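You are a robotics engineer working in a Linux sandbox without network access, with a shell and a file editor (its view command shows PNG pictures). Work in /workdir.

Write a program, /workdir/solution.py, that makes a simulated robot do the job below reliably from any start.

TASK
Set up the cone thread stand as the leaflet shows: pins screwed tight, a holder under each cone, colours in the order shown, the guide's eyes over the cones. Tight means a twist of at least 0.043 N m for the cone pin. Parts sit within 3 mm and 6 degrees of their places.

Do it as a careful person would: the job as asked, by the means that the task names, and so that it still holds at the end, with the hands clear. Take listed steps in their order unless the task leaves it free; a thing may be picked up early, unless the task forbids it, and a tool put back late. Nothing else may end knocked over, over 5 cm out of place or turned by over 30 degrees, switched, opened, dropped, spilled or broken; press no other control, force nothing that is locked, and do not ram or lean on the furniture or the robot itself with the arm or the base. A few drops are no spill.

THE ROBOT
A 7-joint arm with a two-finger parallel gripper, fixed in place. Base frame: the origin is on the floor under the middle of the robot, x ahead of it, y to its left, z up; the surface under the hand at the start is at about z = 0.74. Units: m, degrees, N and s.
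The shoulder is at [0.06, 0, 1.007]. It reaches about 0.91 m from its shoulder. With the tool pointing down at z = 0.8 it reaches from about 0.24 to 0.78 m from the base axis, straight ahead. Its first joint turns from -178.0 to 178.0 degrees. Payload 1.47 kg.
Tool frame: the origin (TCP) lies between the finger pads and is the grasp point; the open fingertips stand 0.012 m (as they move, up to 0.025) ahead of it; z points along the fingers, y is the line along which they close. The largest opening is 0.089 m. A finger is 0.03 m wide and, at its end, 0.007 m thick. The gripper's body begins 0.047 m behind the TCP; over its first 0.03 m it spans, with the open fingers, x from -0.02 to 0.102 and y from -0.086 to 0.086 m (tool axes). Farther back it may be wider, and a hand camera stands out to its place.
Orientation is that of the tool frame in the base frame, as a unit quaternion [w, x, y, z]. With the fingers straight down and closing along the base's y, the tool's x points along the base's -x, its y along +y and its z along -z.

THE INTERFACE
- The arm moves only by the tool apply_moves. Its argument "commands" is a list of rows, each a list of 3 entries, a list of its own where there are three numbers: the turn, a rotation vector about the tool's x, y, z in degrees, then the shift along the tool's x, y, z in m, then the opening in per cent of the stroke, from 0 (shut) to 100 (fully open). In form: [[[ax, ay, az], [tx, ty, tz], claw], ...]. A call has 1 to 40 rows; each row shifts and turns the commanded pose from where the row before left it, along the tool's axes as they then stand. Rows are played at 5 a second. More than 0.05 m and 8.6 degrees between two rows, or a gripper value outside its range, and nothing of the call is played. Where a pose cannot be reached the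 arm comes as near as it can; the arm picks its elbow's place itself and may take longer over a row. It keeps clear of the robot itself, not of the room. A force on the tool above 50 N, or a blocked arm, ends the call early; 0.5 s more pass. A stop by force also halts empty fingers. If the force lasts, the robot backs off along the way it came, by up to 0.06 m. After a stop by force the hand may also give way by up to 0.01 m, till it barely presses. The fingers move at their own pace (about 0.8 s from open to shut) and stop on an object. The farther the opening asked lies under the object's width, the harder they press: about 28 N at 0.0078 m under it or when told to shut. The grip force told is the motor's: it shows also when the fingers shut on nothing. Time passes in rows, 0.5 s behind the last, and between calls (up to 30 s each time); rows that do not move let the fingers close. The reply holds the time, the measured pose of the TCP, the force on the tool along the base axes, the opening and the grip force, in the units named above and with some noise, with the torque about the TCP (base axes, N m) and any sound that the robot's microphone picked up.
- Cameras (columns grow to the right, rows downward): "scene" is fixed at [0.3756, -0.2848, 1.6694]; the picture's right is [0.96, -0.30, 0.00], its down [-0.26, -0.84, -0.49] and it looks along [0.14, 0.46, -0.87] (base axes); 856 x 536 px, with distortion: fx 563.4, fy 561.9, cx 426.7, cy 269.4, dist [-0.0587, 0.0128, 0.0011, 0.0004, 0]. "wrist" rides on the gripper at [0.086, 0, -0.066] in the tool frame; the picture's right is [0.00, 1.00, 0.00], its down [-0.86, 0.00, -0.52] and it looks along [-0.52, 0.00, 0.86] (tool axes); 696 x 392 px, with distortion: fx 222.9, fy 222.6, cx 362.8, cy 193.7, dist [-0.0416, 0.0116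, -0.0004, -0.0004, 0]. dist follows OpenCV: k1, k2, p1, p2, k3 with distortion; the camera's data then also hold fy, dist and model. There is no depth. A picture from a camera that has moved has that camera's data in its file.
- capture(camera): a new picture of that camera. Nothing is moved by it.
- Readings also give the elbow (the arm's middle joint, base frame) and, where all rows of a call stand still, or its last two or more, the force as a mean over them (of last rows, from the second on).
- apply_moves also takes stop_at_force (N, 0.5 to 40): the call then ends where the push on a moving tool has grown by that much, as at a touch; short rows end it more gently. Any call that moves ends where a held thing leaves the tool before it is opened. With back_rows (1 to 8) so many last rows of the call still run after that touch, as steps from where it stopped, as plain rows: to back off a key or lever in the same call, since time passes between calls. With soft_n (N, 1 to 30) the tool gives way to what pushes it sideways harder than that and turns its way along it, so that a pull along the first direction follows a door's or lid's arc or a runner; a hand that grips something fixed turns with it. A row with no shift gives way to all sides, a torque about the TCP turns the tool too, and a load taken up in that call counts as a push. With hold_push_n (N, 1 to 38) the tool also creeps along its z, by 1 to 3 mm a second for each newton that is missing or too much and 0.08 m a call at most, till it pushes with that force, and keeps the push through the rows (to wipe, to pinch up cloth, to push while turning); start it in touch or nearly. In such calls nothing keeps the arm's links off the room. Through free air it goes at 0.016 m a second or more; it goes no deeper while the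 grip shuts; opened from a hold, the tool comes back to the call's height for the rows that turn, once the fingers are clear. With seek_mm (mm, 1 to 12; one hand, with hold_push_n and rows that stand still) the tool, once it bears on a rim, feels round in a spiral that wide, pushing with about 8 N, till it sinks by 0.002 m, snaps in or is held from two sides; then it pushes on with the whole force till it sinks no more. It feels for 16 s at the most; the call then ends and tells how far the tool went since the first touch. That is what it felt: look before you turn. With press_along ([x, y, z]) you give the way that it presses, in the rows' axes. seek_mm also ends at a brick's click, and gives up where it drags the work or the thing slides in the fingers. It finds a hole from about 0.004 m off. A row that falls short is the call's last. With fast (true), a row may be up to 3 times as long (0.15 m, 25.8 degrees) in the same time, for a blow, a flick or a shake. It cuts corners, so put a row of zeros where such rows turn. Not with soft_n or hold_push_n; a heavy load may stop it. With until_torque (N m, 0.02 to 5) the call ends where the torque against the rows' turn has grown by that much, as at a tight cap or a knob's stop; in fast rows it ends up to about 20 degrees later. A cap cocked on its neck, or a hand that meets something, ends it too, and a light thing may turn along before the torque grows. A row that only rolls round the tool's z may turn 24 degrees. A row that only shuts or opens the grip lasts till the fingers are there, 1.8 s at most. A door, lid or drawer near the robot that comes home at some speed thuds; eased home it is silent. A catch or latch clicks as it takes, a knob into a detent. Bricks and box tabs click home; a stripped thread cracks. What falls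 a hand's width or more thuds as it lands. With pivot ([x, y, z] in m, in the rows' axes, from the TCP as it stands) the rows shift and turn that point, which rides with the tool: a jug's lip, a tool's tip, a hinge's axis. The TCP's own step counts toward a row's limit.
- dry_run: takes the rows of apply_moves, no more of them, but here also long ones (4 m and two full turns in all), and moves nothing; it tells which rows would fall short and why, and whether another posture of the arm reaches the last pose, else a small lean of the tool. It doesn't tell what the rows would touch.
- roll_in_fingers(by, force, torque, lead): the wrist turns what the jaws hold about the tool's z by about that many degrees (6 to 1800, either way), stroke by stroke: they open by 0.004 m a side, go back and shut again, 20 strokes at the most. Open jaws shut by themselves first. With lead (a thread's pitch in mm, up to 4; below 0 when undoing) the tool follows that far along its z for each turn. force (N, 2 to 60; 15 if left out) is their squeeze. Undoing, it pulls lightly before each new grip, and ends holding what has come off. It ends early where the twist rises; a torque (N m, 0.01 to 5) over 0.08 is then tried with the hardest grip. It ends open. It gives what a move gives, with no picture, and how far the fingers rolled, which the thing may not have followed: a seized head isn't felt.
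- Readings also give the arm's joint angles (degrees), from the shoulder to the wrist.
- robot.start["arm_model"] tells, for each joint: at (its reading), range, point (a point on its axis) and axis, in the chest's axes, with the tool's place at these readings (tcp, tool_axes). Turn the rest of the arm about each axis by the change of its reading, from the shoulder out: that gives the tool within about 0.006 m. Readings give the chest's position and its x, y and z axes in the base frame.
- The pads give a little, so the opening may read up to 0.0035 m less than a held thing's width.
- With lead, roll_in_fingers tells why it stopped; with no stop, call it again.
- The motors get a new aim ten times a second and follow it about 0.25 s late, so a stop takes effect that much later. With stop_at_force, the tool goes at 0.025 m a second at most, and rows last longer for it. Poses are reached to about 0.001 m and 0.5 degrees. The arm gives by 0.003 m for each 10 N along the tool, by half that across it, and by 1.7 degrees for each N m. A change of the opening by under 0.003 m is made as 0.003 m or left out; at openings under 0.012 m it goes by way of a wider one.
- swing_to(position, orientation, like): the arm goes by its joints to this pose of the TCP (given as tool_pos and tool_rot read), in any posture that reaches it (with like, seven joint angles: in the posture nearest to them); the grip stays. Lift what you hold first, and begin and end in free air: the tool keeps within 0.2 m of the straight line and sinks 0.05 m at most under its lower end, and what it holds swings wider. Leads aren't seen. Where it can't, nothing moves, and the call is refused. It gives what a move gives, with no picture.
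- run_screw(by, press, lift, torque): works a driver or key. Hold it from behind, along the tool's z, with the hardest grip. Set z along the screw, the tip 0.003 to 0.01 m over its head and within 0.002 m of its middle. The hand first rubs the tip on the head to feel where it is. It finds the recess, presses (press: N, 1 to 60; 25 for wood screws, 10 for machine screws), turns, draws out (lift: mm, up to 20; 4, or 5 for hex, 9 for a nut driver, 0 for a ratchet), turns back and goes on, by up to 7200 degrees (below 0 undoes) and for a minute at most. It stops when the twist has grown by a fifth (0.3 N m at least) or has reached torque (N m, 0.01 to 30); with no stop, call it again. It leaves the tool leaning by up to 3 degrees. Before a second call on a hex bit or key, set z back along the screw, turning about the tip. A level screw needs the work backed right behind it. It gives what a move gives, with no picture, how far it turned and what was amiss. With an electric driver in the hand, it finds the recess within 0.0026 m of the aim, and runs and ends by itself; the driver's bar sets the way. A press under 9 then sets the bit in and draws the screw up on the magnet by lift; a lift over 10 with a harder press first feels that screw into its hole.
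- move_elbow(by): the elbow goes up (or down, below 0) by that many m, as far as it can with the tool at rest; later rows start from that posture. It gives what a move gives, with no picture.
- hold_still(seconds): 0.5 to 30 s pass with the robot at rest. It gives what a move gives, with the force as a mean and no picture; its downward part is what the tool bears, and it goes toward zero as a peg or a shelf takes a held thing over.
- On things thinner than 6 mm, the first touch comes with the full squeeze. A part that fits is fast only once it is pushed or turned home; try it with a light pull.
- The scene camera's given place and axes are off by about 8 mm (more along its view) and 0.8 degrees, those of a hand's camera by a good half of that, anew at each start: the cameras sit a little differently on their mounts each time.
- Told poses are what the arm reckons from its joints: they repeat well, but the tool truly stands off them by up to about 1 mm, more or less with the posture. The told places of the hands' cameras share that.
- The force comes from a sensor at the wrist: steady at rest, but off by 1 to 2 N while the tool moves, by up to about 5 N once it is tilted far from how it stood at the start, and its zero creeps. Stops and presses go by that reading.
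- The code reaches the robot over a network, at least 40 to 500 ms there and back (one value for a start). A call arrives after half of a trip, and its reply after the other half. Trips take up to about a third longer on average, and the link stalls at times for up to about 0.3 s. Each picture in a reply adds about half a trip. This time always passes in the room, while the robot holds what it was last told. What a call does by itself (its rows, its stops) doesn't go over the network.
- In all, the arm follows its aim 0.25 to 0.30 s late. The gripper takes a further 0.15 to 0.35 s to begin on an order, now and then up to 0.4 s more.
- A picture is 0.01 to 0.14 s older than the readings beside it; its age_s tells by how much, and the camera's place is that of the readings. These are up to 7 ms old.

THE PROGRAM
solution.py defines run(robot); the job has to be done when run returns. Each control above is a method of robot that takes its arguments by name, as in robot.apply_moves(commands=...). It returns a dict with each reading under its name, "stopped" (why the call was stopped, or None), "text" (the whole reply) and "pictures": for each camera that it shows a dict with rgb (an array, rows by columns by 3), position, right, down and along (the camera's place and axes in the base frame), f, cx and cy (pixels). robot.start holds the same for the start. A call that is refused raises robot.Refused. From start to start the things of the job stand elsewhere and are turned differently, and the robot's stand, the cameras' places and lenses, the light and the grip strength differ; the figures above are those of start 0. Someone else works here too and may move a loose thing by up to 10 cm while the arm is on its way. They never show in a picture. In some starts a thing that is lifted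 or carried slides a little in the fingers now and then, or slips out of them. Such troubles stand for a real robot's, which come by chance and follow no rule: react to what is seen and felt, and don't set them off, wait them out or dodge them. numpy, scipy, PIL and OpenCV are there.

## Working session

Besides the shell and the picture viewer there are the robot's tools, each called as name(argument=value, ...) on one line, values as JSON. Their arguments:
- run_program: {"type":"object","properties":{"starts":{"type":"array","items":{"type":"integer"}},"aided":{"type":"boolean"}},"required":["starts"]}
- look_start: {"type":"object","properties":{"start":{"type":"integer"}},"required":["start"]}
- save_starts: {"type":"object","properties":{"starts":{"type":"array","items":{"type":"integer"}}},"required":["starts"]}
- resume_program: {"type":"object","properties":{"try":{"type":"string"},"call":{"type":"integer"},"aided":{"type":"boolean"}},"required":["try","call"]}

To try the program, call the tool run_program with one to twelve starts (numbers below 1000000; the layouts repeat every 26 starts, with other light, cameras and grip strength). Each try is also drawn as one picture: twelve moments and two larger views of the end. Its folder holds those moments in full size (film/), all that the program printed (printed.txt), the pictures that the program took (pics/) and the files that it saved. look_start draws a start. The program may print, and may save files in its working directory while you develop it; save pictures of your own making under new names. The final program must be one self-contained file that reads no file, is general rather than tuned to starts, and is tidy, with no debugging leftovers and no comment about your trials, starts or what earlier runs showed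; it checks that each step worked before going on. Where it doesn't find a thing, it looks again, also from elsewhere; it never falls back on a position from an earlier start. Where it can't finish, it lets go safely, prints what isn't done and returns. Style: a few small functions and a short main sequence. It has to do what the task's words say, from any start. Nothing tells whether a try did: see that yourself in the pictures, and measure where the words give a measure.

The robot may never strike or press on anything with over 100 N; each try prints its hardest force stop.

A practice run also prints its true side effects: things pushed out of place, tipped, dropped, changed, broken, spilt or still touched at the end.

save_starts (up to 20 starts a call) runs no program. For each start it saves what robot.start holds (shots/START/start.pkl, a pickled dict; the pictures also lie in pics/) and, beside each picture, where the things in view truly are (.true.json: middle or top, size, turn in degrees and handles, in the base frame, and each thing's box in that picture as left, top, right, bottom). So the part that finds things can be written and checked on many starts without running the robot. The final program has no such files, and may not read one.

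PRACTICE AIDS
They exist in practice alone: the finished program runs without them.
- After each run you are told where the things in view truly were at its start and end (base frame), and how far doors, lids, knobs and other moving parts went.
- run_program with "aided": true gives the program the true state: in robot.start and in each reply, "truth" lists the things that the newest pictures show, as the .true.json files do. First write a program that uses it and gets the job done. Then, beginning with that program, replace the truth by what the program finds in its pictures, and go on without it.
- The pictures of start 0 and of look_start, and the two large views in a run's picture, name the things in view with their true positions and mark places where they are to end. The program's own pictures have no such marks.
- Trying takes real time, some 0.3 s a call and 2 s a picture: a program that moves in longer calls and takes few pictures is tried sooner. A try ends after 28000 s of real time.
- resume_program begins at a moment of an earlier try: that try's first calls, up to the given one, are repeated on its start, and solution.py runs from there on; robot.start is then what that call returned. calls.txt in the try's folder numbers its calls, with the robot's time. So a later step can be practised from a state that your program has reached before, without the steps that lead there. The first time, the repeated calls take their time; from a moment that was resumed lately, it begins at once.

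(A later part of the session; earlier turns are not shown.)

```bash
cd /workdir && cat build.sh && wc -l src/*.py && cat src/p1_shapes.py
```

```text
#!/bin/sh
# build.sh [extra files]: concatenates the sources (and dev extras) into solution.py
cd /workdir && cat src/p1_shapes.py src/p2_vision.py src/p3_arm.py src/p4_task.py "$@" > solution.py && python3 -m py_compile solution.py && wc -l solution.py
  283 src/p1_shapes.py
  421 src/p2_vision.py
  244 src/p3_arm.py
  591 src/p4_task.py
 1539 total
"""Sets up the cone thread stand in the leaflet's order: pins, holders, cones, mast, guide.

Parts are found by fitting their outlines to the hand camera's pictures, and seated by touch.
Poses are 4x4 matrices in the base frame; shapes are written in mm, all else in m and degrees.
"""
from collections import Counter
from contextlib import suppress
from dataclasses import dataclass, field, replace
from functools import lru_cache
from itertools import groupby, product

import cv2
import numpy as np
from numpy.linalg import inv, norm
from scipy.ndimage import maximum_filter1d
from scipy.spatial import ConvexHull, KDTree
from scipy.spatial.transform import Rotation

MM = 0.001
TABLE = 0.74
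UP = np.array([0.0, 0.0, 1.0])


class Trouble(Exception):
    """A step did not work out."""


# ---------------------------------------------------------------- poses

def frame(position=(0, 0, 0), yaw=0.0, pitch=0.0, roll=0.0):
    pose = np.eye(4)
    pose[:3, :3] = Rotation.from_euler("ZXY", [yaw, roll, pitch], degrees=True).as_matrix()
    pose[:3, 3] = position
    return pose


def nudge(change):
    """The pose given by three shifts and a rotation vector in radians."""
    pose = np.eye(4)
    pose[:3, :3] = cv2.Rodrigues(np.array(change[3:6], float))[0]
    pose[:3, 3] = change[:3]
    return pose


def apply(pose, points):
    return np.asarray(points) @ pose[:3, :3].T + pose[:3, 3]


def shifted(pose, by):
    return frame(by) @ pose


def bearing(vector):
    return np.degrees(np.arctan2(vector[1], vector[0]))


def wrap(angle):
    return (angle + 180) % 360 - 180


def unit(vectors):
    return vectors / (norm(vectors, axis=-1, keepdims=True) + 1e-12)


def close(a, b, distance, angle):
    """Whether two poses are within this distance and angle of each other."""
    cosine = (np.trace(a[:3, :3].T @ b[:3, :3]) - 1) / 2
    return norm(a[:3, 3] - b[:3, 3]) < distance and cosine > np.cos(np.radians(angle))


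def hand(position, heading, tilt=0.0, roll=0.0):
    """A tool pose: the camera lies towards heading, the fingers lean that way by tilt, their closing line by roll."""
    return frame(position, heading, -tilt, roll) @ np.diag([1.0, -1, -1, 1])


def heading_of(tool):
    return bearing(np.cross(UP, tool[:3, 1]))


def tilt_of(tool):
    return np.degrees(np.arctan2(tool[2, 0], -tool[2, 2]))


def roll_of(tool):
    return np.degrees(np.arcsin(-tool[2, 1]))


# ---------------------------------------------------------------- shapes

def along_edges(edges, step):
    """Points about step apart on the edges, and the index of the edge that each lies on."""
    ends = np.cumsum(norm(edges[:, 1] - edges[:, 0], axis=1))
    at = np.arange(step / 2, ends[-1], step)
    index = np.searchsorted(ends, at)
    back = (ends[index] - at)[:, None] * unit(edges[index, 1] - edges[index, 0])
    return edges[index, 1] - back, index


class Solid:
    """A convex piece of a shape. A dark one is darker than what lies round it."""

    def __init__(self, corners, dark=False):
        self.corners, self.dark = np.array(corners, float) * MM, dark
        hull = ConvexHull(self.corners)
        self.planes = hull.equations
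        self.faces = np.array([(a, b) for a, near in enumerate(hull.neighbors) for b in near if a < b])
        self.edges = self.corners[[np.intersect1d(*hull.simplices[pair]) for pair in self.faces]]

    def heights(self, points):
        return points @ self.planes[:, :3].T + self.planes[:, 3]

    def gap(self, points):
        """About how far the nearest of the points is, up to 0.05 m."""
        near = ((points > self.corners.min(0) - 0.05) & (points < self.corners.max(0) + 0.05)).all(1)
        return self.heights(points[near]).max(1).min(initial=0.05)

    def outline(self, eye, step):
        """Points on the silhouette seen from eye, with their directions along it and outwards."""
        facing = self.heights(eye)[self.faces] > 0
        edges = self.edges[facing[:, 0] != facing[:, 1]]
        points, index = along_edges(edges, min(step, np.ptp(self.corners, axis=0).max() / 4))
        return points, unit(edges[index, 1] - edges[index, 0]), unit(points - self.corners.mean(0))

    def hides(self, eye, points, margin=0.0):
        """Whether the piece, grown by margin, lies between eye and each point."""
        near, far = self.heights(eye) - margin, self.heights(points) - margin
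        cut = near / (near - far + 1e-15)
        enters, leaves = np.where(far < near, cut, 0).max(1), np.where(far > near, cut, 1).min(1)
        return np.maximum(enters, 0) < np.minimum(leaves, 1)


def ring(radius, z, count=12):
    return [(radius * np.cos(a), radius * np.sin(a), z) for a in np.arange(count) * 2 * np.pi / count]


def turned(*rings, at=(0, 0), dark=False):
    """A round solid from (height, radius) pairs."""
    return Solid(np.vstack([ring(radius, z, 30) for z, radius in rings]) + [*at, 0], dark)


def wire(*path):
    """The guide's round wire along a level path."""
    return [Solid([np.r_[end, 2] + frame(yaw=bearing(np.subtract(b, a)), pitch=90)[:3, :3] @ rim
                   for end in (a, b) for rim in ring(1.8, 0, 8)]) for a, b in zip(path, path[1:])]


def boxy(*levels, dark=False):
    """A square-edged solid from (height, x range, y range) levels."""
    return Solid([(x, y, z) for z, xs, ys in levels for x in xs for y in ys], dark)


def block(xs, ys, zs, dark=False):
    return boxy(*[(z, xs, ys) for z in zs], dark=dark)


def disc(z, radius, at=(0, 0), dark=False):
    return turned((z, radius), (z + 0.05, radius), at=at, dark=dark)


@dataclass(eq=False)
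class Kind:
    """A kind of part, with its origin under its middle."""
    name: str
    solids: list
    marks: list = field(default_factory=list)       # its upper faces and the openings in them
    holds: dict = field(default_factory=dict)       # how far down on it the fingers may reach, and its width there
    symmetry: int = 15                              # it is the same after a turn by this; 15 stands for round

    def __post_init__(self):
        points = np.vstack([along_edges(solid.edges, 3 * MM)[0] for solid in self.solids])
        self.cloud = points[np.unique(np.round(points / (8 * MM)), axis=0, return_index=True)[1]]
        self.height = max(solid.corners[:, 2].max() for solid in self.solids)
        self.square = self.symmetry > 15


HOLES = [(-80, -19), (0, -19), (80, -19)]           # on the base, left to right with the socket behind
SOCKET = (0, 41)
RACK_PINS = [(-70, 0), (-25, 0), (20, 0)]
RACK_MAST = (70, 0)

BASE = Kind("base", [block((-125, 125), (-61, 61), (3.4, 18), True), block((-13.5, 13.5), (27.5, 54.5), (18, 48))],
            [disc(18, 3.3, at, True) for at in HOLES] + [block((-6.3, 6.3), (34.7, 47.3), (48, 48.05), True)],
            symmetry=360)
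SLAB = Kind("base", BASE.solids[:1], symmetry=180)
RACK = Kind("rack", [block((-95, 100), (-25, 25), (0, 27.5), True)], symmetry=360)
PIN = Kind("pin", [turned((9, 5), (78.5, 5), (81.5, 3.1)), turned((0, 3), (9, 3))], [disc(81.5, 3.1)],
           {46: 10, 28: 10, 64: 10, 10: 10})
HOLDER = Kind("holder", [turned((4, 20.4), (34.2, 15.2)), turned((0, 26), (4, 26))],
              [disc(34.2, 5.1, dark=True), disc(34.2, 15.2), disc(-0.1, 5.1, dark=True)], {11: 39})
CONE = Kind("cone", [turned((5, 25), (10, 28), (86.5, 20.6), (91, 16)), turned((0, 23), (99.5, 14.8))],
            [disc(99.5, 11.9, dark=True)], {58: 45.5, 35: 51, 15: 55})
MAST = Kind("mast", [block((-5.9, 5.9), (-5.9, 5.9), (0, 180))], [block((-5.9, 5.9), (-5.9, 5.9), (180, 180.05))],
            {145: 12, 110: 12, 75: 12, 40: 12, 5: 12}, symmetry=90)
FULL_RACK = Kind("rack", RACK.solids + [turned((25, 5), (82.5, 5), (85.5, 3.1), at=at) for at in RACK_PINS]
                 + [block((64.1, 75.9), (-5.9, 5.9), (25, 184))], symmetry=360)
GUIDE = Kind("guide", [block((-13, 13), (-13, 13), (0, 26), True)] + wire((0, 0), (0, -53))
             + wire((-80, -53), (-80, -8), (-77.7, -2.3), (-72, 0), (72, 0), (77.7, -2.3), (80, -8), (80, -53))
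             + [turned((0, 7), (4, 7), at=(x, -60)) for x in (-80, 0, 80)], holds={7: 26, 14: 26}, symmetry=360)
SEATS = {PIN: (15, 3), HOLDER: (18, 72), CONE: (22, 68), MAST: (18, 30), GUIDE: (178, 20)}  # foot's height, depth


@dataclass(eq=False)
class Part:
    kind: Kind
    pose: np.ndarray
    colour: str = ""
    carrier: object = None                          # the rack or the base, if the part stands in one
    seats: list = field(default_factory=list)       # its places in these
    lost: bool = False                              # whether pose is only where it was last known to be
    seen: float = 0.0                               # the share of it that was in view
    score: float = 0.0                              # how well it matched there

    def __str__(self):
        return f"{self.colour} {self.kind.name}".strip()

    @property
    def position(self):
        return self.pose[:3, 3]

    @property
    def middle(self):
        return apply(self.pose, UP * self.kind.height / 2)

    @property
    def plumb(self):
        return self.pose[2, 2] > np.cos(np.radians(5))

    @property
    def cloud(self):
        return apply(self.pose, self.kind.cloud)


@dataclass(eq=False)
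class Place:
    """Where a part may go: poses that are as good as each other, on a carrier or on the table, and the seat's depth."""
    poses: list
    carrier: Part = None
    depth: float = 0.012

    @property
    def goals(self):
        return [self.carrier.pose @ pose if self.carrier else pose for pose in self.poses]

    @property
    def hover(self):
        """How far over the place a part is held to be looked at."""
        return self.depth + 0.018


def seat_in(carrier, at, kind):
    level, depth = SEATS[kind] if carrier.kind is BASE else (4, 23.5)
    return Place([frame(np.array([*at, level]) * MM, yaw) for yaw in range(0, 360, kind.symmetry)], carrier, depth * MM)


def support(points, parts):
    """How high the table, or the base or the rack on it, is under each of the points."""
    level = np.full(points.shape[:-1], TABLE)
    for part in parts:
        for solid in part.kind.solids if part.kind in (BASE, RACK) else ():
            box, local = solid.corners, (points - part.position) @ part.pose[:3, :3]
            level[((local > box.min(0)) & (local < box.max(0)))[..., :2].all(-1)] = TABLE + box[:, 2].max()
    return level


def finger_reach(opening):
    """How far the fingertips stand ahead of the TCP."""
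    return 0.055 * np.sqrt(1 - (opening / 0.11 - 0.148) ** 2) - 0.0295


@lru_cache(maxsize=None)
def hand_solids(opening_mm):
    """The gripper and its camera in the tool frame; the camera's own pieces come last."""
    half, tip = opening_mm / 2, finger_reach(opening_mm * MM) / MM
    solids = [boxy((-47, (-20, 32), (-50, 50)), (-100, (-31, 32), (-57, 57)), (-150, (-40, 40), (-48, 48)),
                   (-250, (-42, 42), (-42, 42))), block((-57, -28), (-22, 22), (-128, -76))]
    for side in (-1, 1):
        y = side * (half + np.array([0, 7, 13, 24]))
        knuckle = side * np.array([35, 62 + 0.27 * opening_mm])
        solids += [boxy((tip, (-15, 15), y[:2]), (tip - 20, (-15, 15), y[[0, 2]]), (tip - 52, (-15, 15), y[[0, 2]])),
                   boxy((tip - 36, (-13, 13), y[[1, 3]]), (tip - 55, (-13, 13), y[[0, 3]]),
                        (-62, (-13, 13), knuckle), (-90, (-13, 13), knuckle))]
    return solids + [boxy((-92, (72, 104), (-18, 18)), (-54, (72, 104), (-18, 18))),
                     boxy((-125, (25, 45), (-6, 6)), (-80, (72, 90), (-6, 6)))]
```

```bash
cd /workdir && cat src/p4_task.py
```

```text
# ---------------------------------------------------------------- choosing grips

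TILTS = (0, 15, 30, 45, 60, -15, -30)
RISE = 0.055                                        # how far over a grip the hand stops and looks
ROOM = 0.028                                        # how much wider than a part the fingers open
LYING = {PIN: 90, MAST: 90, HOLDER: 106, CONE: 95, GUIDE: 90}   # how far parts lean when they lie
RIGHTING = {HOLDER: (0, 20, 35), CONE: (0, 8), GUIDE: (0,)}     # the leans from which parts come to stand
THREAD = 0.006                                      # how far a pin is screwed down
TIGHT = 0.043                                       # N m


@dataclass
class Grip:
    turn: float = 0.0                               # of the hand about the part's axis
    tilt: float = 0.0
    level: float = 0.046                            # how far down on the part the fingers reach
    width: float = PIN_WIDTH                        # of the part there
    opening: float = PIN_WIDTH + ROOM
    skew: float = 0.0                               # the closing fingers turn a square part straight by this
    cost: float = np.inf


def grip_pose(part, grip):
    """The tool pose that takes the part, with the fingertips just clear of what it rests on."""
    across = (part.pose @ frame(yaw=grip.turn))[:3, 1]
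    tool = hand((0, 0, 0), bearing(np.cross(across, UP)) + grip.skew, grip.tilt, np.degrees(np.arcsin(across[2])))
    level = grip.level + abs(part.pose[:3, 2] @ tool[:3, :3]) @ [0.015, 0, PAD]
    tool = shifted(tool, apply(part.pose, UP * level)) @ frame(UP * (PAD - finger_reach(grip.width)))
    rise = part.cloud[:, 2].min() + 0.0012 - min(lowest_point(tool, grip.width), lowest_point(tool, grip.opening))
    return shifted(tool, unit(np.cross(across, np.cross(UP, across))) * max(0.0, rise) / norm(across[:2]))


def gripped(part, grip, tool):
    """The part in the tool frame, once the closing fingers have squared and centred it."""
    pose = inv(tool) @ part.pose
    centre, axis, across = apply(pose, UP * grip.level) * [1, 0, 1], unit(pose[:3, 2] * [1, 0, 1]), [0, -1, 0]
    pose[:3] = np.c_[np.cross(across, axis), across, axis, centre - grip.level * axis]
    return replace(part, pose=pose @ frame(yaw=-grip.turn * (part.kind is GUIDE)))


def well_held(load, grip):
    """Whether the load's axis passes between the pads, and the load keeps clear of the hand's body."""
    axis = apply(load.pose, np.linspace(UP * 0, UP * load.kind.height, 90))
    between = (abs(axis[:, 0]) < 0.0135) & (axis[:, 2] < finger_reach(grip.width) - 0.0015)
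    return between.any() and min(solid.gap(load.cloud) for solid in hand_solids(0)[:2] + hand_solids(0)[-2:]) > 0.004


def awkwardness(tilt):
    return (tilt / (35 if tilt > 0 else 22)) ** 2 if -62 < tilt < 80 else np.inf


def grips(part):
    """The ways to take the part, the plainest first."""
    kind, found = part.kind, []
    rolls = {turn: abs((part.pose @ frame(yaw=turn))[2, 1]) for turn in range(0, 360, min(kind.symmetry, 90))}
    holds = list(enumerate(kind.holds.items()))[:1 if part.plumb else None]
    for turn, tilt, (rank, (level, width)), room, skew in product(
            rolls, TILTS, holds, (ROOM, 0.012), (0, -10, 10) if kind is GUIDE else (0,)):
        cost = awkwardness(tilt) + 10 * rolls[turn] + rank + 6 * (room < ROOM) + 0.3 * abs(skew)
        found += [Grip(turn, tilt, level * MM, width * MM, width * MM + room, skew, cost)] * int(rolls[turn] < 0.72)
    return sorted(found, key=lambda grip: grip.cost)


def best_goal(load, opening, place, room, limit=np.inf):
    """How awkward it is to set the load down at the place (infinite if over limit), and at which of its goals."""
    tools, best = [goal @ inv(load.pose) for goal in place.goals], (np.inf, None)
    for cost, index in sorted((awkwardness(tilt_of(tool)) + 10 * abs(tool[2, 1]), i) for i, tool in enumerate(tools)):
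        if cost + 0.5 < limit:
            cost += room.strain(tools[index], place.hover, opening)
            best, limit = ((cost, index), cost) if cost < limit else (best, limit)
    return best


def takings(part, room, limit=np.inf):
    """The grips that are free, the plainest first, each with the load that it gives."""
    for grip in grips(part):
        if grip.cost > limit:
            break
        tool = grip_pose(part, grip)
        grip.cost += room.strain(tool, RISE, grip.opening)
        if grip.cost < limit and well_held(gripped(part, grip, tool), grip):
            yield grip, gripped(part, grip, tool)


def best_grip(ways, place, room, limit=np.inf):
    """Of the takings, the grip with which the part is best brought to the place; its cost is infinite if over limit."""
    best = Grip()
    for grip, load in ways:
        cost = grip.cost + best_goal(load, grip.opening, place, room, limit - grip.cost)[0]
        best, limit = (replace(grip, cost=cost), cost) if cost < limit else (best, limit)
    return best


def free_spots(part, room):
    """Spots on the bare table near the part that are far from other things."""
    spots = np.stack(np.meshgrid(np.arange(-0.3, 0.9, 0.02), np.arange(-0.6, 0.9, 0.02), TABLE), -1).reshape(-1, 3)
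    spots = spots[(room.beyond(spots) < 0) & (support(spots, room.parts) == TABLE)]
    merits = (np.minimum(room.floor.query(spots[:, :2])[0], 0.05 - room.beyond(spots)).clip(0, 0.12)
              - 0.1 * norm(spots - part.middle, axis=1) - 0.2 * abs(norm((spots - SHOULDER)[:, :2], axis=1) - 0.47))
    for _ in range(5):
        spot = spots[np.argmax(merits)]
        merits[norm(spots - spot, axis=1) < 0.07] = -1
        yield spot


def resting(kind, spot, leans, room):
    """The poses with these leans in which a part of the kind has room at the spot, grouped by their heading."""
    for lean, yaw in product(leans, range(0, 360, 30)):
        turns = (-90,) if kind is GUIDE else (0, 180) if lean else (0,)         # the guide lies with its eyes up
        poses = [frame((0, 0, 0), yaw, lean) @ frame(yaw=turn) for turn in turns]
        points = apply(poses[0], kind.cloud)
        shift = spot - [*points.mean(0)[:2], points[:, 2].min()]
        if room.floor.query((points + shift)[:, :2])[0].min() > 0.015 and room.beyond(points + shift).max() < 0.02:
            yield [shifted(pose, shift) for pose in poses]


def stopovers(part, place, room):
    """Places on the table to stand or lay the part, each with its cost and the place to aim for from there, if any."""
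    kind, spots = part.kind, list(free_spots(part, room))
    stands = [Place(sum(resting(kind, spot, RIGHTING.get(kind, ()), room), [])) for spot in spots]
    for stand in stands:
        yield from [(Place([pose]), 0, place) for pose in stand.poses] if kind is GUIDE else [(stand, 0, None)]
    for spot, stand in zip(spots, stands):
        for poses in resting(kind, spot, [LYING[kind]], room):
            yield Place(poses), 20, stand if kind in RIGHTING else place


def next_leg(part, place, room):
    """The grip and the place for the part's next move: its seat, or on the way there a place on the table."""
    ways, best, limit = list(takings(part, room, 5 if part.plumb else np.inf)), None, np.inf
    if part.plumb or part.kind in (PIN, MAST):
        grip = best_grip(ways, place, room)
        if grip.cost == np.inf:
            ways = list(takings(part, room))
            grip = best_grip(ways, place, room)
        if grip.cost < np.inf:
            return grip, place
    for stop, cost, onward in stopovers(part, place, room):
        grip = best_grip(ways, stop, room, limit - cost)
        cost += grip.cost
        if onward and cost < limit:
            there = replace(part, pose=stop.goals[0])
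            cost += best_grip(takings(there, room, min(8, limit - cost)), onward, room, limit - cost).cost
        best, limit = ((grip, stop), cost) if cost < limit else (best, limit)
    if not best:
        raise Trouble(f"there is no way to take the {part}")
    return best


def best_stroke(pin, room):
    """The grip that begins the widest stroke with which the hand can screw the pin, and that stroke's span."""
    turns, strokes = azimuth(pin.position) - bearing(pin.pose[:3, 0]) + np.arange(140, -141, -10), []

    def free(grip):
        tool = grip_pose(pin, grip)
        return min(spare_reach(tool), room.clearance(tool, grip.opening)) > 0.01

    for tilt in (0, 8, 15, 22, 30):
        for fits, run in groupby([Grip(turn, tilt) for turn in turns], free):
            run = list(run)
            while fits and run and room.strain(grip_pose(pin, run[0]), RISE, run[0].opening) == np.inf:
                run.pop(0)
            if fits and len(run) > 3:
                strokes.append((run[0], run[0].turn - run[-1].turn))
    if not strokes:
        raise Trouble("there is no room to turn the pin")
    return max(strokes, key=lambda stroke: stroke[1] * (1 if stroke[0].tilt else 2) - 2 * stroke[0].tilt)


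# ---------------------------------------------------------------- knowing where the parts are

LOOSE = CONE, HOLDER, GUIDE                         # the parts that stand about on the table


def round_shoulder(around, radius, height=0.0):
    return np.r_[SHOULDER[:2] + radius * frame(yaw=around)[:2, 0], TABLE + height]


class Bench:
    """The arm, and what it knows of the parts."""

    def __init__(self, robot):
        self.arm, self.mount = Arm(robot), np.eye(4)
        self.bare = np.eye(3, 2) * MM               # the corners of the table that is known to be bare
        self.held = self.load = self.grip = None    # the part in the fingers, its copy in the tool frame, its grip
        self.target, self.mishaps = np.eye(4), []   # where the hand went last, and where things have gone wrong
        unknown = frame(round_shoulder(30, 0.5))
        self.base, rack = Part(BASE, unknown, lost=True), Part(RACK, unknown, lost=True)
        self.parts = [self.base, rack] + [Part(CONE, unknown, colour, lost=True) for colour in COLOURS]
        self.parts += [Part(kind, unknown, lost=True) for kind in (HOLDER, HOLDER, HOLDER, GUIDE)]
        for kind, at in zip((PIN, PIN, PIN, MAST), RACK_PINS + [RACK_MAST]):
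            seat = seat_in(rack, at, kind)
            self.parts.append(Part(kind, seat.goals[0], carrier=rack, seats=[seat]))

    def others(self, *parts):
        return [part for part in self.parts if part not in parts and not (part.carrier or part).lost]

    def room(self, *without):
        """What is in the arm's way; a base or a rack that is lost still counts where it was last."""
        parts = [part for part in self.parts if part not in without and (not part.lost or part.kind in (BASE, RACK))]
        return Room(parts, self.bare, self.mishaps)

    def look(self):
        picture = self.arm.robot.capture(camera="wrist")["pictures"]["wrist"]
        return View(picture, self.arm.tool, self.arm.opening, self.mount)

    def go(self, poses, step=0.045, **options):
        """Goes through the poses, minding the load; returns why it was stopped, if so."""
        stopped = self.arm.follow(poses, step, **options)
        if self.held and ("left the tool" in (stopped or "") or self.arm.opening < self.grip.width - 0.007):
            part = self.held
            part.pose = self.arm.tool @ self.load.pose
            self.let_go()
            raise Trouble(f"the {part} slipped out")
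        return stopped

    def let_go(self):
        """Opens the fingers and draws them off."""
        self.held = self.load = None
        self.arm.grip(self.grip.opening)
        self.go([shifted(self.arm.tool, UP * RISE)])

    def travel(self, tool, opening=STROKE):
        """Goes to the pose; empty fingers take the opening on the way."""
        arm, self.target = self.arm, tool
        if not self.held:
            arm.claw = 100 * opening / STROKE
        for last in (False, True):
            near, widest = close(arm.tool, tool, 0.012, 8), max(arm.opening, 0 if self.held else opening)
            way = [tool] if near else self.room().route(arm.tool, tool, widest, self.load)
            arrived = arm.can_follow(way) and not self.go(way, 0.03 if self.held else 0.045)
            if arrived and close(arm.tool, tool, 0.008, 3) and not arm.flipped:
                return arm.raise_elbow()
            if not last:
                self.untangle(azimuth(tool[:3, 3]))
        raise Trouble("the hand didn't get to its place")

    def lift(self):
        """Raises the hand over all that stands on the table."""
        rise = ALOFT - lowest_point(self.arm.tool, 0, self.load)
        self.go([within_reach(shifted(self.arm.tool, UP * max(0.0, rise)))])

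    def untangle(self, around):
        """Brings the arm into its plain posture, high over the table."""
        self.lift()
        tool = hand(round_shoulder(around, 0.45), around)
        self.arm.swing(shifted(tool, UP * (ALOFT + 0.05 - lowest_point(tool, 0, self.load))))

    def circle(self, spot, height=0.245):
        """Four pictures from all round a spot."""
        if self.held:
            height += self.load.kind.height
        above, views = within_reach(hand([*spot[:2], TABLE + height], 0))[:3, 3], []
        for turn in sorted((-135, -45, 45, 135), reverse=bool(wrap(heading_of(self.arm.tool) - azimuth(above)) > 0)):
            self.travel(hand(above, azimuth(above) + turn))
            views.append(self.look())
        return views

    def survey(self):
        """Finds the base, works out from it how the camera sits, and then finds the other parts."""
        arm, views = self.arm, []
        self.lift()
        for radius, height in ((0.52, 0.245), (0.42, 0.27), (0.6, 0.3)):
            for around in sorted(range(-25, 90, 27), reverse=bool(azimuth(arm.tool[:3, 3]) > 30)):
                (self.travel if views else arm.swing)(hand(round_shoulder(around, radius, 0.32), around, 28))
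                views.append(self.look())
            for slab in locate(SLAB, views[-5:])[:1]:
                views += self.circle(slab.position, height)
                calibrate(views[-4:], slab, [], (20, 14, 10, 6, 4, 3))
                self.review(views[-4:], [BASE])
            if not self.base.lost:
                break
        else:
            raise Trouble("the base wasn't found")
        self.mount = calibrate(views, self.base, [], (6, 4, 3, 2))
        self.review(views, [RACK, *LOOSE])
        self.mount = calibrate(views, self.base, self.others(self.base), (3, 2))

    def update(self, part, pose):
        """Takes the part's new pose; what stands in it goes with it, and the table under it is bare."""
        for other in self.parts:
            if other.carrier is part:
                other.pose = pose @ inv(part.pose) @ other.pose
        part.pose, part.lost = pose, False
        points = np.vstack([self.bare[norm(self.bare, axis=1) > 0.01], part.cloud[:, :2]])
        self.bare = points[ConvexHull(points).vertices]

    def review(self, views, kinds=LOOSE):
        """Takes from the pictures the places of standing parts that were lost or have been moved."""
< truncated lines 292-301 >
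...):
                part = min(loose, key=lambda part: shift(part, seen) + (part.colour != seen.colour), default=None)
                if part and part.colour == seen.colour and shift(part, seen) < 0.13:
                    loose.remove(part)
                    self.update(part, seen.pose)

    def recognise(self, part, view, slack=5):
        """The part as the picture shows it about where it should be."""
        others = [other for other in self.parts if other is not part and not other.lost]
        others += [replace(self.load, pose=view.tool @ self.load.pose)] if self.held else []
        near, far = (sighted(view, part, others, slack, reaches=reaches) for reaches in ((3, 2, 2), (8, 5, 3, 2, 2)))
        if part is self.base and max(near.score, far.score) < CLEAR:        # its socket may show too faintly
            return replace(part, score=agreement(view, replace(near, kind=SLAB), others) - 0.2)
        return near if near.score > max(CLEAR, far.score - 0.05) else far

    def confirm(self, part, view, slack=5, blur=0.0):
        """Takes the part's place from the picture, if it is off by over blur; it is lost if it doesn't show there."""
        seen = self.recognise(part, view, slack)
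        if seen.score < CLEAR:
            part.lost = True
            raise Trouble(f"the {part} isn't where it was")
        if not close(seen.pose, part.pose, blur, 2):
            self.update(part, seen.pose)

    def scan(self, part, spot):
        """The lost part as it is likeliest seen from all round a spot."""
        views, room = self.circle(spot, max(0.245, part.kind.height + 0.09)), self.room()
        self.review(views, [part.kind] if part.kind in (BASE, RACK) else LOOSE)
        if part.kind in (BASE, RACK) and part.lost:
            return sorted((self.recognise(part, view) for view in views), key=lambda seen: seen.score)[1]
        if part.kind not in (PIN, MAST, GUIDE) and not part.lost:
            return replace(part, score=1.0)

        def doubt(places):
            return (6 * room.beyond(places)).clip(0, 0.5) + norm((places - spot)[:, :2], axis=1)

        found = locate_fallen(part, views, self.others(part), doubt)
        if found.score < SURE and part.kind in (CONE, HOLDER):      # these may roll far
            afar = locate_fallen(part, views, self.others(part), lambda places: 0.2 * doubt(places))
            found = afar if afar.score > SURE else found
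        return found

    def search(self, part):
        """Looks for a lost part: from here, from all round where it was last, and then all over the table."""
        if part.kind in (CONE, HOLDER):
            self.review([self.look()], [part.kind])
        if part.kind in (BASE, RACK):
            self.lift()
        spots = np.array([round_shoulder(*polar) for polar in product(range(-30, 100, 30), (0.4, 0.62))])
        spots = sorted(spots[self.room().beyond(spots) < 0.12], key=lambda spot: norm(spot - part.middle))
        best = replace(part, score=float(not part.lost))
        for spot in [part.middle] + spots:
            if best.score < SURE:
                found = self.scan(part, spot)
                if part.lost and found.score > FAINT and norm((found.middle - spot)[:2]) > 0.12:
                    found = self.scan(part, found.middle)
                best = max(best, found, key=lambda fit: fit.score)
        if best.score < FAINT:
            raise Trouble(f"the {part} wasn't found")
        self.update(part, best.pose)
        for seat in part.seats:
            if best.score > CLEAR and any(close(best.pose, goal, 0.005, 9) for goal in seat.goals):
                part.pose, part.carrier = seat.goals[0], seat.carrier


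# ---------------------------------------------------------------- handling the parts

class Fitter(Bench):
    """Takes parts and seats them."""

    def reach_round(self, part, grip):
        """Brings the open fingers down round the part, looking at it on the way."""
        planned, self.grip = grip_pose(part, grip), grip
        self.travel(shifted(planned, UP * RISE), grip.opening)
        view, standing = self.look(), part.plumb and part.kind.name in LOOKS and not part.carrier
        self.review([view])
        if standing or part.carrier:
            self.confirm(part.carrier or part, view)
        tool = grip_pose(part, grip)
        if not close(tool, planned, 0.01, 6) or self.room(part).clearance(tool, grip.opening, above=tool[2, 3]) < 0:
            raise Trouble(f"the {part} or its neighbour has been moved")
        self.go([shifted(tool, UP * (RISE - 0.005))])
        self.go([tool], stop_at_force=8)
        if standing:
            self.confirm(part, self.look(), 2)
        if not close(self.arm.tool, grip_pose(part, grip), 0.004, 4):
            part.lost = not part.carrier
            self.let_go()
            raise Trouble(f"the fingers didn't get round the {part}")

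    def pinch(self, part):
        """Shuts the fingers on the part."""
        self.arm.grip(0)
        if not -0.005 < self.arm.opening - self.grip.width < 0.016:
            part.lost, part.carrier = True, None
            self.let_go()
            raise Trouble(f"the fingers missed the {part}")

    def take(self, part, grip):
        self.reach_round(part, grip)
        self.pinch(part)
        self.held, self.load = part, gripped(part, grip, self.arm.tool)
        part.lost, part.carrier = True, None
        self.go([shifted(self.arm.tool, UP * 0.03)], 0.015)

    def check_load(self, view):
        """Takes from the picture how the part now sits in the fingers, where it may have slid or turned."""
        held, others = replace(self.load, pose=view.tool @ self.load.pose), self.others()
        pads = frame(apply(view.tool, UP * (finger_reach(view.opening) - PAD)), heading_of(view.tool))
        fits = [refine([view], held, (1, 1, 0, 0, 0, 0), others, pads, reaches=(4, 3, 2, 2))]
        for drop, pitch in product((0, 6, 12, 19, 26), (0, -6, 6)):
            slid = replace(held, pose=pads @ frame(-UP * drop * MM, 0, pitch) @ inv(pads) @ held.pose)
            fits.append(refine([view], slid, (3, 1, 4, 0, 4, 0), others, pads))
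        scores = [agreement(view, fit, others) + 0.2 * (fit is fits[0]) - 0.6 * norm((fit.pose - held.pose)[:3, 2])
                  for fit in fits]
        if max(scores) > CLEAR + 0.2:
            self.load.pose = inv(view.tool) @ fits[np.argmax(scores)].pose

    def aim(self, place):
        """Holds the load over the place; returns the pose in which it will stand there."""
        _, best = best_goal(self.load, self.grip.opening, place, self.room())
        for _ in range(0 if best is None else 4):
            tool = place.goals[best] @ inv(self.load.pose)
            if self.room().strain(tool, place.hover, self.grip.opening) == np.inf:
                break
            self.travel(shifted(tool, UP * place.hover))
            view = self.look()
            self.check_load(view)
            if place.carrier and tilt_of(tool) > -35:   # else the camera sees it edge on
                poor = self.held.kind is GUIDE or tilt_of(tool) > 40    # seen from high above, or aslant
                self.confirm(place.carrier, view, blur=0.006 * poor)
            if close(place.goals[best] @ inv(self.load.pose), tool, 0.005, 3):
                return place.goals[best]
        raise Trouble(f"the {self.held} couldn't be lined up")

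    def lower(self, tool, start):
        """Lowers the load from start over the pose till it bears; returns how high over the pose the tool then is."""
        arm = self.arm
        rise = max(0.0, tool[2, 3] + start - arm.tool[2, 3])
        self.go([shifted(arm.tool, UP * rise), shifted(tool, UP * start)], 0.015)
        if not self.go([shifted(tool, UP * (start - 0.003))], stop_at_force=4):
            self.go([shifted(tool, -UP * 0.008)], 0.003, stop_at_force=4)
        return arm.tool[2, 3] - tool[2, 3]

    def seat(self, tool, place):
        """Lowers the load into its seat by touch, trying round about where it bears too early."""
        arm, kind, depth, start = self.arm, self.held.kind, place.depth, place.hover
        inward = unit((SHOULDER - tool[:3, 3]) * [1, 1, 0])
        if kind is PIN:                             # its hole is shallow, so the rim's height is felt first
            beside = self.lower(shifted(tool, inward * 0.006), start + 0.008)
            tool, start = shifted(tool, UP * (beside - depth)), depth + 0.007
        sways = kind in (PIN, MAST, GUIDE)          # these would give way if they were slid about
        rim = depth - {PIN: 0.0006, GUIDE: 0.003}.get(kind, 0.0015)
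        home, rows = (-depth, 15) if kind is PIN else (0.003, 40)       # a pin has to be pressed home to stay up
        offsets = [(0, 0, 0)] + ring(0.0018, 0, 6) + ring(0.0034, 0, 12) * sways
        for offset in sorted(offsets, key=lambda offset: 3 * norm(offset) - inward @ offset):
            if self.lower(shifted(tool, offset), start) > rim and not sways:
                arm.press(5, seek_mm=2)
            before = rim + 0.0003
            while home < arm.tool[2, 3] - tool[2, 3] < before - 0.0003:
                before = arm.tool[2, 3] - tool[2, 3]
                arm.press(rows, soft_n=2)
            if arm.tool[2, 3] - tool[2, 3] < max(depth / 2, depth - 0.01):
                return
            start = arm.tool[2, 3] - tool[2, 3] + 0.007
        self.go([shifted(tool, UP * place.hover)], 0.015)
        raise Trouble(f"the {self.held} didn't go in")

    def set_down(self, place):
        """Sets the load down at the place and lets it go; it counts as lost till it is seen there."""
        part, goal = self.held, self.aim(place)
        if place.carrier:
            self.seat(goal @ inv(self.load.pose), place)
        else:
            self.lower(goal @ inv(self.load.pose), place.hover)
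        part.pose = goal
        self.let_go()
        if place.carrier and (part.kind is PIN or self.sits(part)):
            part.lost, part.carrier = False, place.carrier

    def sits(self, part):
        """Whether a picture shows the part at its place on the base."""
        view = self.look()
        seen = refine([view], part, (1, 1, 3, 1, 1, 2 * part.kind.square), self.others())
        down = seen.position[2] - part.position[2] < 0.006
        return down and close(seen.pose, part.pose, 0.01, 5) and agreement(view, seen, self.others()) > CLEAR

    def put_aside(self):
        """Sets the load down on the table."""
        room = self.room()
        stops = [(best_goal(self.load, self.grip.opening, stop, room)[0] + cost, stop)
                 for stop, cost, _ in stopovers(self.held, None, room)]
        self.set_down(min(stops, key=lambda stop: stop[0], default=(0, Place([])))[1])

    def stroke(self, pin, angle, tilt, steps=1):
        """Grips the pin, turns it and goes back with the fingers open; returns the twist after each step."""
        arm, twists = self.arm, []
        idle = arm.twist(pin.position)
        self.pinch(pin)
        for _ in range(steps):
            arm.wind(angle / steps, tilt)
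            twists.append(arm.twist(pin.position))
        arm.grip(PIN_WIDTH + 0.014)
        idle = (idle + arm.twist(pin.position)) / 2
        arm.wind(-angle, tilt)
        return np.array(twists) - idle

    def screw(self, pin):
        """Runs the pin down its thread, then tightens it in short strokes till the fingers slip on it."""
        grip, span = best_stroke(pin, self.room(pin))
        self.reach_round(pin, grip)
        start, left, firm = grip_pose(pin, grip), 360 * THREAD / PITCH - 120, []
        while left > -900 and not (len(firm) > 1 and max(firm) > 1.2 * TIGHT):
            if not close(self.arm.tool, start, 0.0015, 2):
                self.go([start])
            angle = min(span, max(left, 50))
            twists = self.stroke(pin, angle, grip.tilt, 1 if left > 0 else 5)
            if left <= 0 and np.median(twists) > 0.6 * TIGHT:
                firm.append(max(twists))
            left -= angle
        self.let_go()
        if left <= -900:
            raise Trouble("the pin didn't get tight")
        pin.pose = shifted(pin.pose, -UP * THREAD)

    def advance(self, part, place):
        """Does the next thing that the part needs; returns whether it is then fitted."""
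        for needed in (self.base, part.carrier or part):
            if needed.lost and needed is not self.held:
                self.search(needed)
        if part.carrier is self.base:
            if part.kind is PIN:
                self.screw(part)
            return True
        if not self.held:
            grip, place = next_leg(part, place, self.room(part))
            self.take(part, grip)
        self.set_down(place)
        return False

    def effort(self, part, place):
        room = self.room(part)
        return np.inf if (part.carrier or part).lost else best_grip(takings(part, room, 5), place, room).cost

    def fit(self, kind, at, colour=""):
        """Seats a part of the kind at a place of the base, taking it up again wherever it gets to."""
        place, misses, troubles, self.mishaps = seat_in(self.base, at, kind), 0, Counter(), []
        part = min((part for part in self.parts if (part.kind, part.colour) == (kind, colour)
                    and part.carrier is not self.base), key=lambda part: self.effort(part, place))
        part.seats.append(place)
        for _ in range(14):
            if max(troubles.values(), default=0) > 4:
                break
            try:
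                if self.held and misses > 1:
                    self.put_aside()
                if self.advance(part, place):
                    return
            except Trouble as trouble:
                print(f"Trying again, as {trouble}.")
                troubles[str(trouble)] += 1
                self.mishaps.append(self.target)
                misses = misses + 1 if self.held else 0
        raise Trouble(f"the {part} couldn't be fitted")

    def withdraw(self):
        """Sets down what the hand still holds, if need be straight below, and lifts the hand clear."""
        with suppress(Trouble, self.arm.robot.Refused):
            if self.held:
                self.put_aside()
        if self.held:
            self.arm.follow([shifted(self.arm.tool, -UP * 0.35)], stop_at_force=4)
            self.let_go()
        self.lift()


STEPS = ([(PIN, at) for at in HOLES] + [(HOLDER, at) for at in HOLES]
         + [(CONE, at, colour) for at, colour in zip(HOLES, COLOURS)] + [(MAST, SOCKET), (GUIDE, SOCKET)])


def run(robot):
    fitter, steps = Fitter(robot), list(STEPS)
    try:
        fitter.survey()
        while steps:
            fitter.fit(*steps[0])
            steps.pop(0)
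    except Exception as trouble:                    # whatever ends the job, the hand has to let go safely
        left = ", ".join(" ".join([*colour, kind.name]) for kind, _, *colour in steps)
        print(f"Stopped, as {trouble}. Not fitted: {left}.")
    fitter.withdraw()
```

```bash
cd /workdir && cat tmp/d9.py && cat dev/sim2.py && sed -n 285,305p src/p4_task.py
```

```text
exec(open('/workdir/dev/lib.py').read())
np.set_printoptions(precision=1)
def case(run,foot,mid):
    l=pickle.load(open(f'/workdir/runs/{run}/looks.pkl','rb'))[-1];P=mkparts(l['parts']);p=next(p for p,x in zip(P,l['lost']) if x)
    p.pose=frame(np.array(foot)*MM,bearing(np.subtract(mid,foot)),90);return p,Room([q for q in P if q is not p],l['bare'])
CASES=[('038_start2007',[480.9,378.6,745],[520.9,386.3,745]),('038_start2009',[458.5,306.7,745],[457.8,347.4,745]),('038_start2025',[360.4,173.2,745],[398.8,159.6,745])]
if __name__=='__main__':
 for c in CASES:
    p,room=case(*c);R=[]
    for turn,tilt,level,op in product((0,180),TILTS,(-14,-8,0,10,28,46,64,72),(16,22)):
        g=Grip(turn,tilt,level*MM,.01,op*MM);t=grip_pose(p,g)
        if well_held(gripped(p,g,t),g) and spare_reach(t)>.004:
            R.append((round(min(room.clearance(shifted(t,UP*h),g.opening,above=.7412) for h in (0,.025,.05))*1e3,1),turn,tilt,level,op))
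    print(c[0],sorted(R,reverse=True)[:7],[r for r in sorted(R,reverse=True) if r[4]==22][:2])
# kinematic stand-in: recovery from random drops
import sys;A2=sys.argv[1:];sys.argv=sys.argv[:1]
exec(open('/workdir/dev/sim.py').read().rsplit('if __na'+'me',1)[0])
def state(n,i):
    f=KFit(layout(n));f.notes=['']
    for kind,at,*col in STEPS[:i]:
        p=next(p for p in f.parts if p.kind is kind and p.colour==''.join(col) and p.carrier is not f.base)
        p.carrier=f.base;p.pose=shifted(seat_in(f.base,at,kind).goals[0],-UP*THREAD*(kind is PIN))
    kind,at,*col=STEPS[i]
    return f,next(p for p in f.parts if p.kind is kind and p.colour==''.join(col) and p.carrier is not f.base),seat_in(f.base,at,kind)
def drop(f,p,place,rng,lean):
    room=f.room(p);tree=KDTree(room.cloud[room.cloud[:,2]>TABLE+.03,:2])
    for _ in range(500):
        c=p.position+rng.random()*(place.goals[0][:3,3]-p.position)+rng.normal(0,.05,3);R=frame((0,0,0),rng.random()*360,lean)@frame(yaw=-90*(p.kind is GUIDE))
        pts=apply(R,p.kind.cloud);sh=np.r_[c[:2]-pts.mean(0)[:2],0];su=support(pts+sh,room.parts)
        if np.ptp(su)>0 or tree.query((pts+sh)[:,:2])[0].min()<.006 or room.beyond(pts+sh).max()>.03:continue
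        sh[2]=su[0]-pts[:,2].min();p.pose=frame(sh)@R;p.carrier=None;return True
if __name__=='__main__':
  for a in A2:
    kn,lean,cnt=a.split(':');kind=KINDS[kn];res=[]
    for j in range(int(cnt)):
        rng=np.random.default_rng(j);n=int(rng.integers(26));i=int(rng.choice([i for i,s in enumerate(STEPS) if s[0] is kind]))
        f,p,place=state(n,i)
        if not drop(f,p,place,rng,float(lean)):continue
        t=time.time();m=p.middle;on=p.cloud[:,2].min()>TABLE+.01;rel=wrap(bearing(p.pose[:3,2])-azimuth(m))
        try:
            for _ in range(5):
                if p.carrier is f.base:break
                f.advance(p,place)
            else:f.notes.append('LOOP')
        except Trouble as e:f.notes.append('FAIL '+str(e)[:22])
        print(a,j,f'L{n}.{i} r{norm((m-SHOULDER)[:2]):.2f} rel{rel:.0f}',' on'*int(on),*f.notes,f'gap {f.worst[0]*1e3:.0f} reach {f.reach[0]*1e3:.0f} bend {f.bend:.0f} cpu {time.time()-t:.0f}',flush=True)
                other.pose = pose @ inv(part.pose) @ other.pose
        part.pose, part.lost = pose, False
        points = np.vstack([self.bare[norm(self.bare, axis=1) > 0.01], part.cloud[:, :2]])
        self.bare = points[ConvexHull(points).vertices]

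    def review(self, views, kinds=LOOSE):
        """Takes from the pictures the places of standing parts that were lost or have been moved."""
        for kind in kinds:
            loose = [part for part in self.parts if part.kind is kind and not part.carrier and part is not self.held]
            others = self.others(*loose, *[part for part in self.parts if part.carrier in loose])
            found = locate(FULL_RACK if kind is RACK else kind, views, others) if loose else []
            found = [seen for seen in found if seen.score > 0.25 and support(seen.position[None], others) == TABLE]

            def shift(part, seen):
                return 0.02 if part.lost else norm(part.position - seen.position)

            for seen in sorted(found, key=lambda seen: min(shift(part, seen) for part in loose) >= 0.02):
                part = min(loose, key=lambda part: shift(part, seen) + (part.colour != seen.colour), default=None)
                if part and part.colour == seen.colour and shift(part, seen) < 0.13:
                    loose.remove(part)
                    self.update(part, seen.pose)
```

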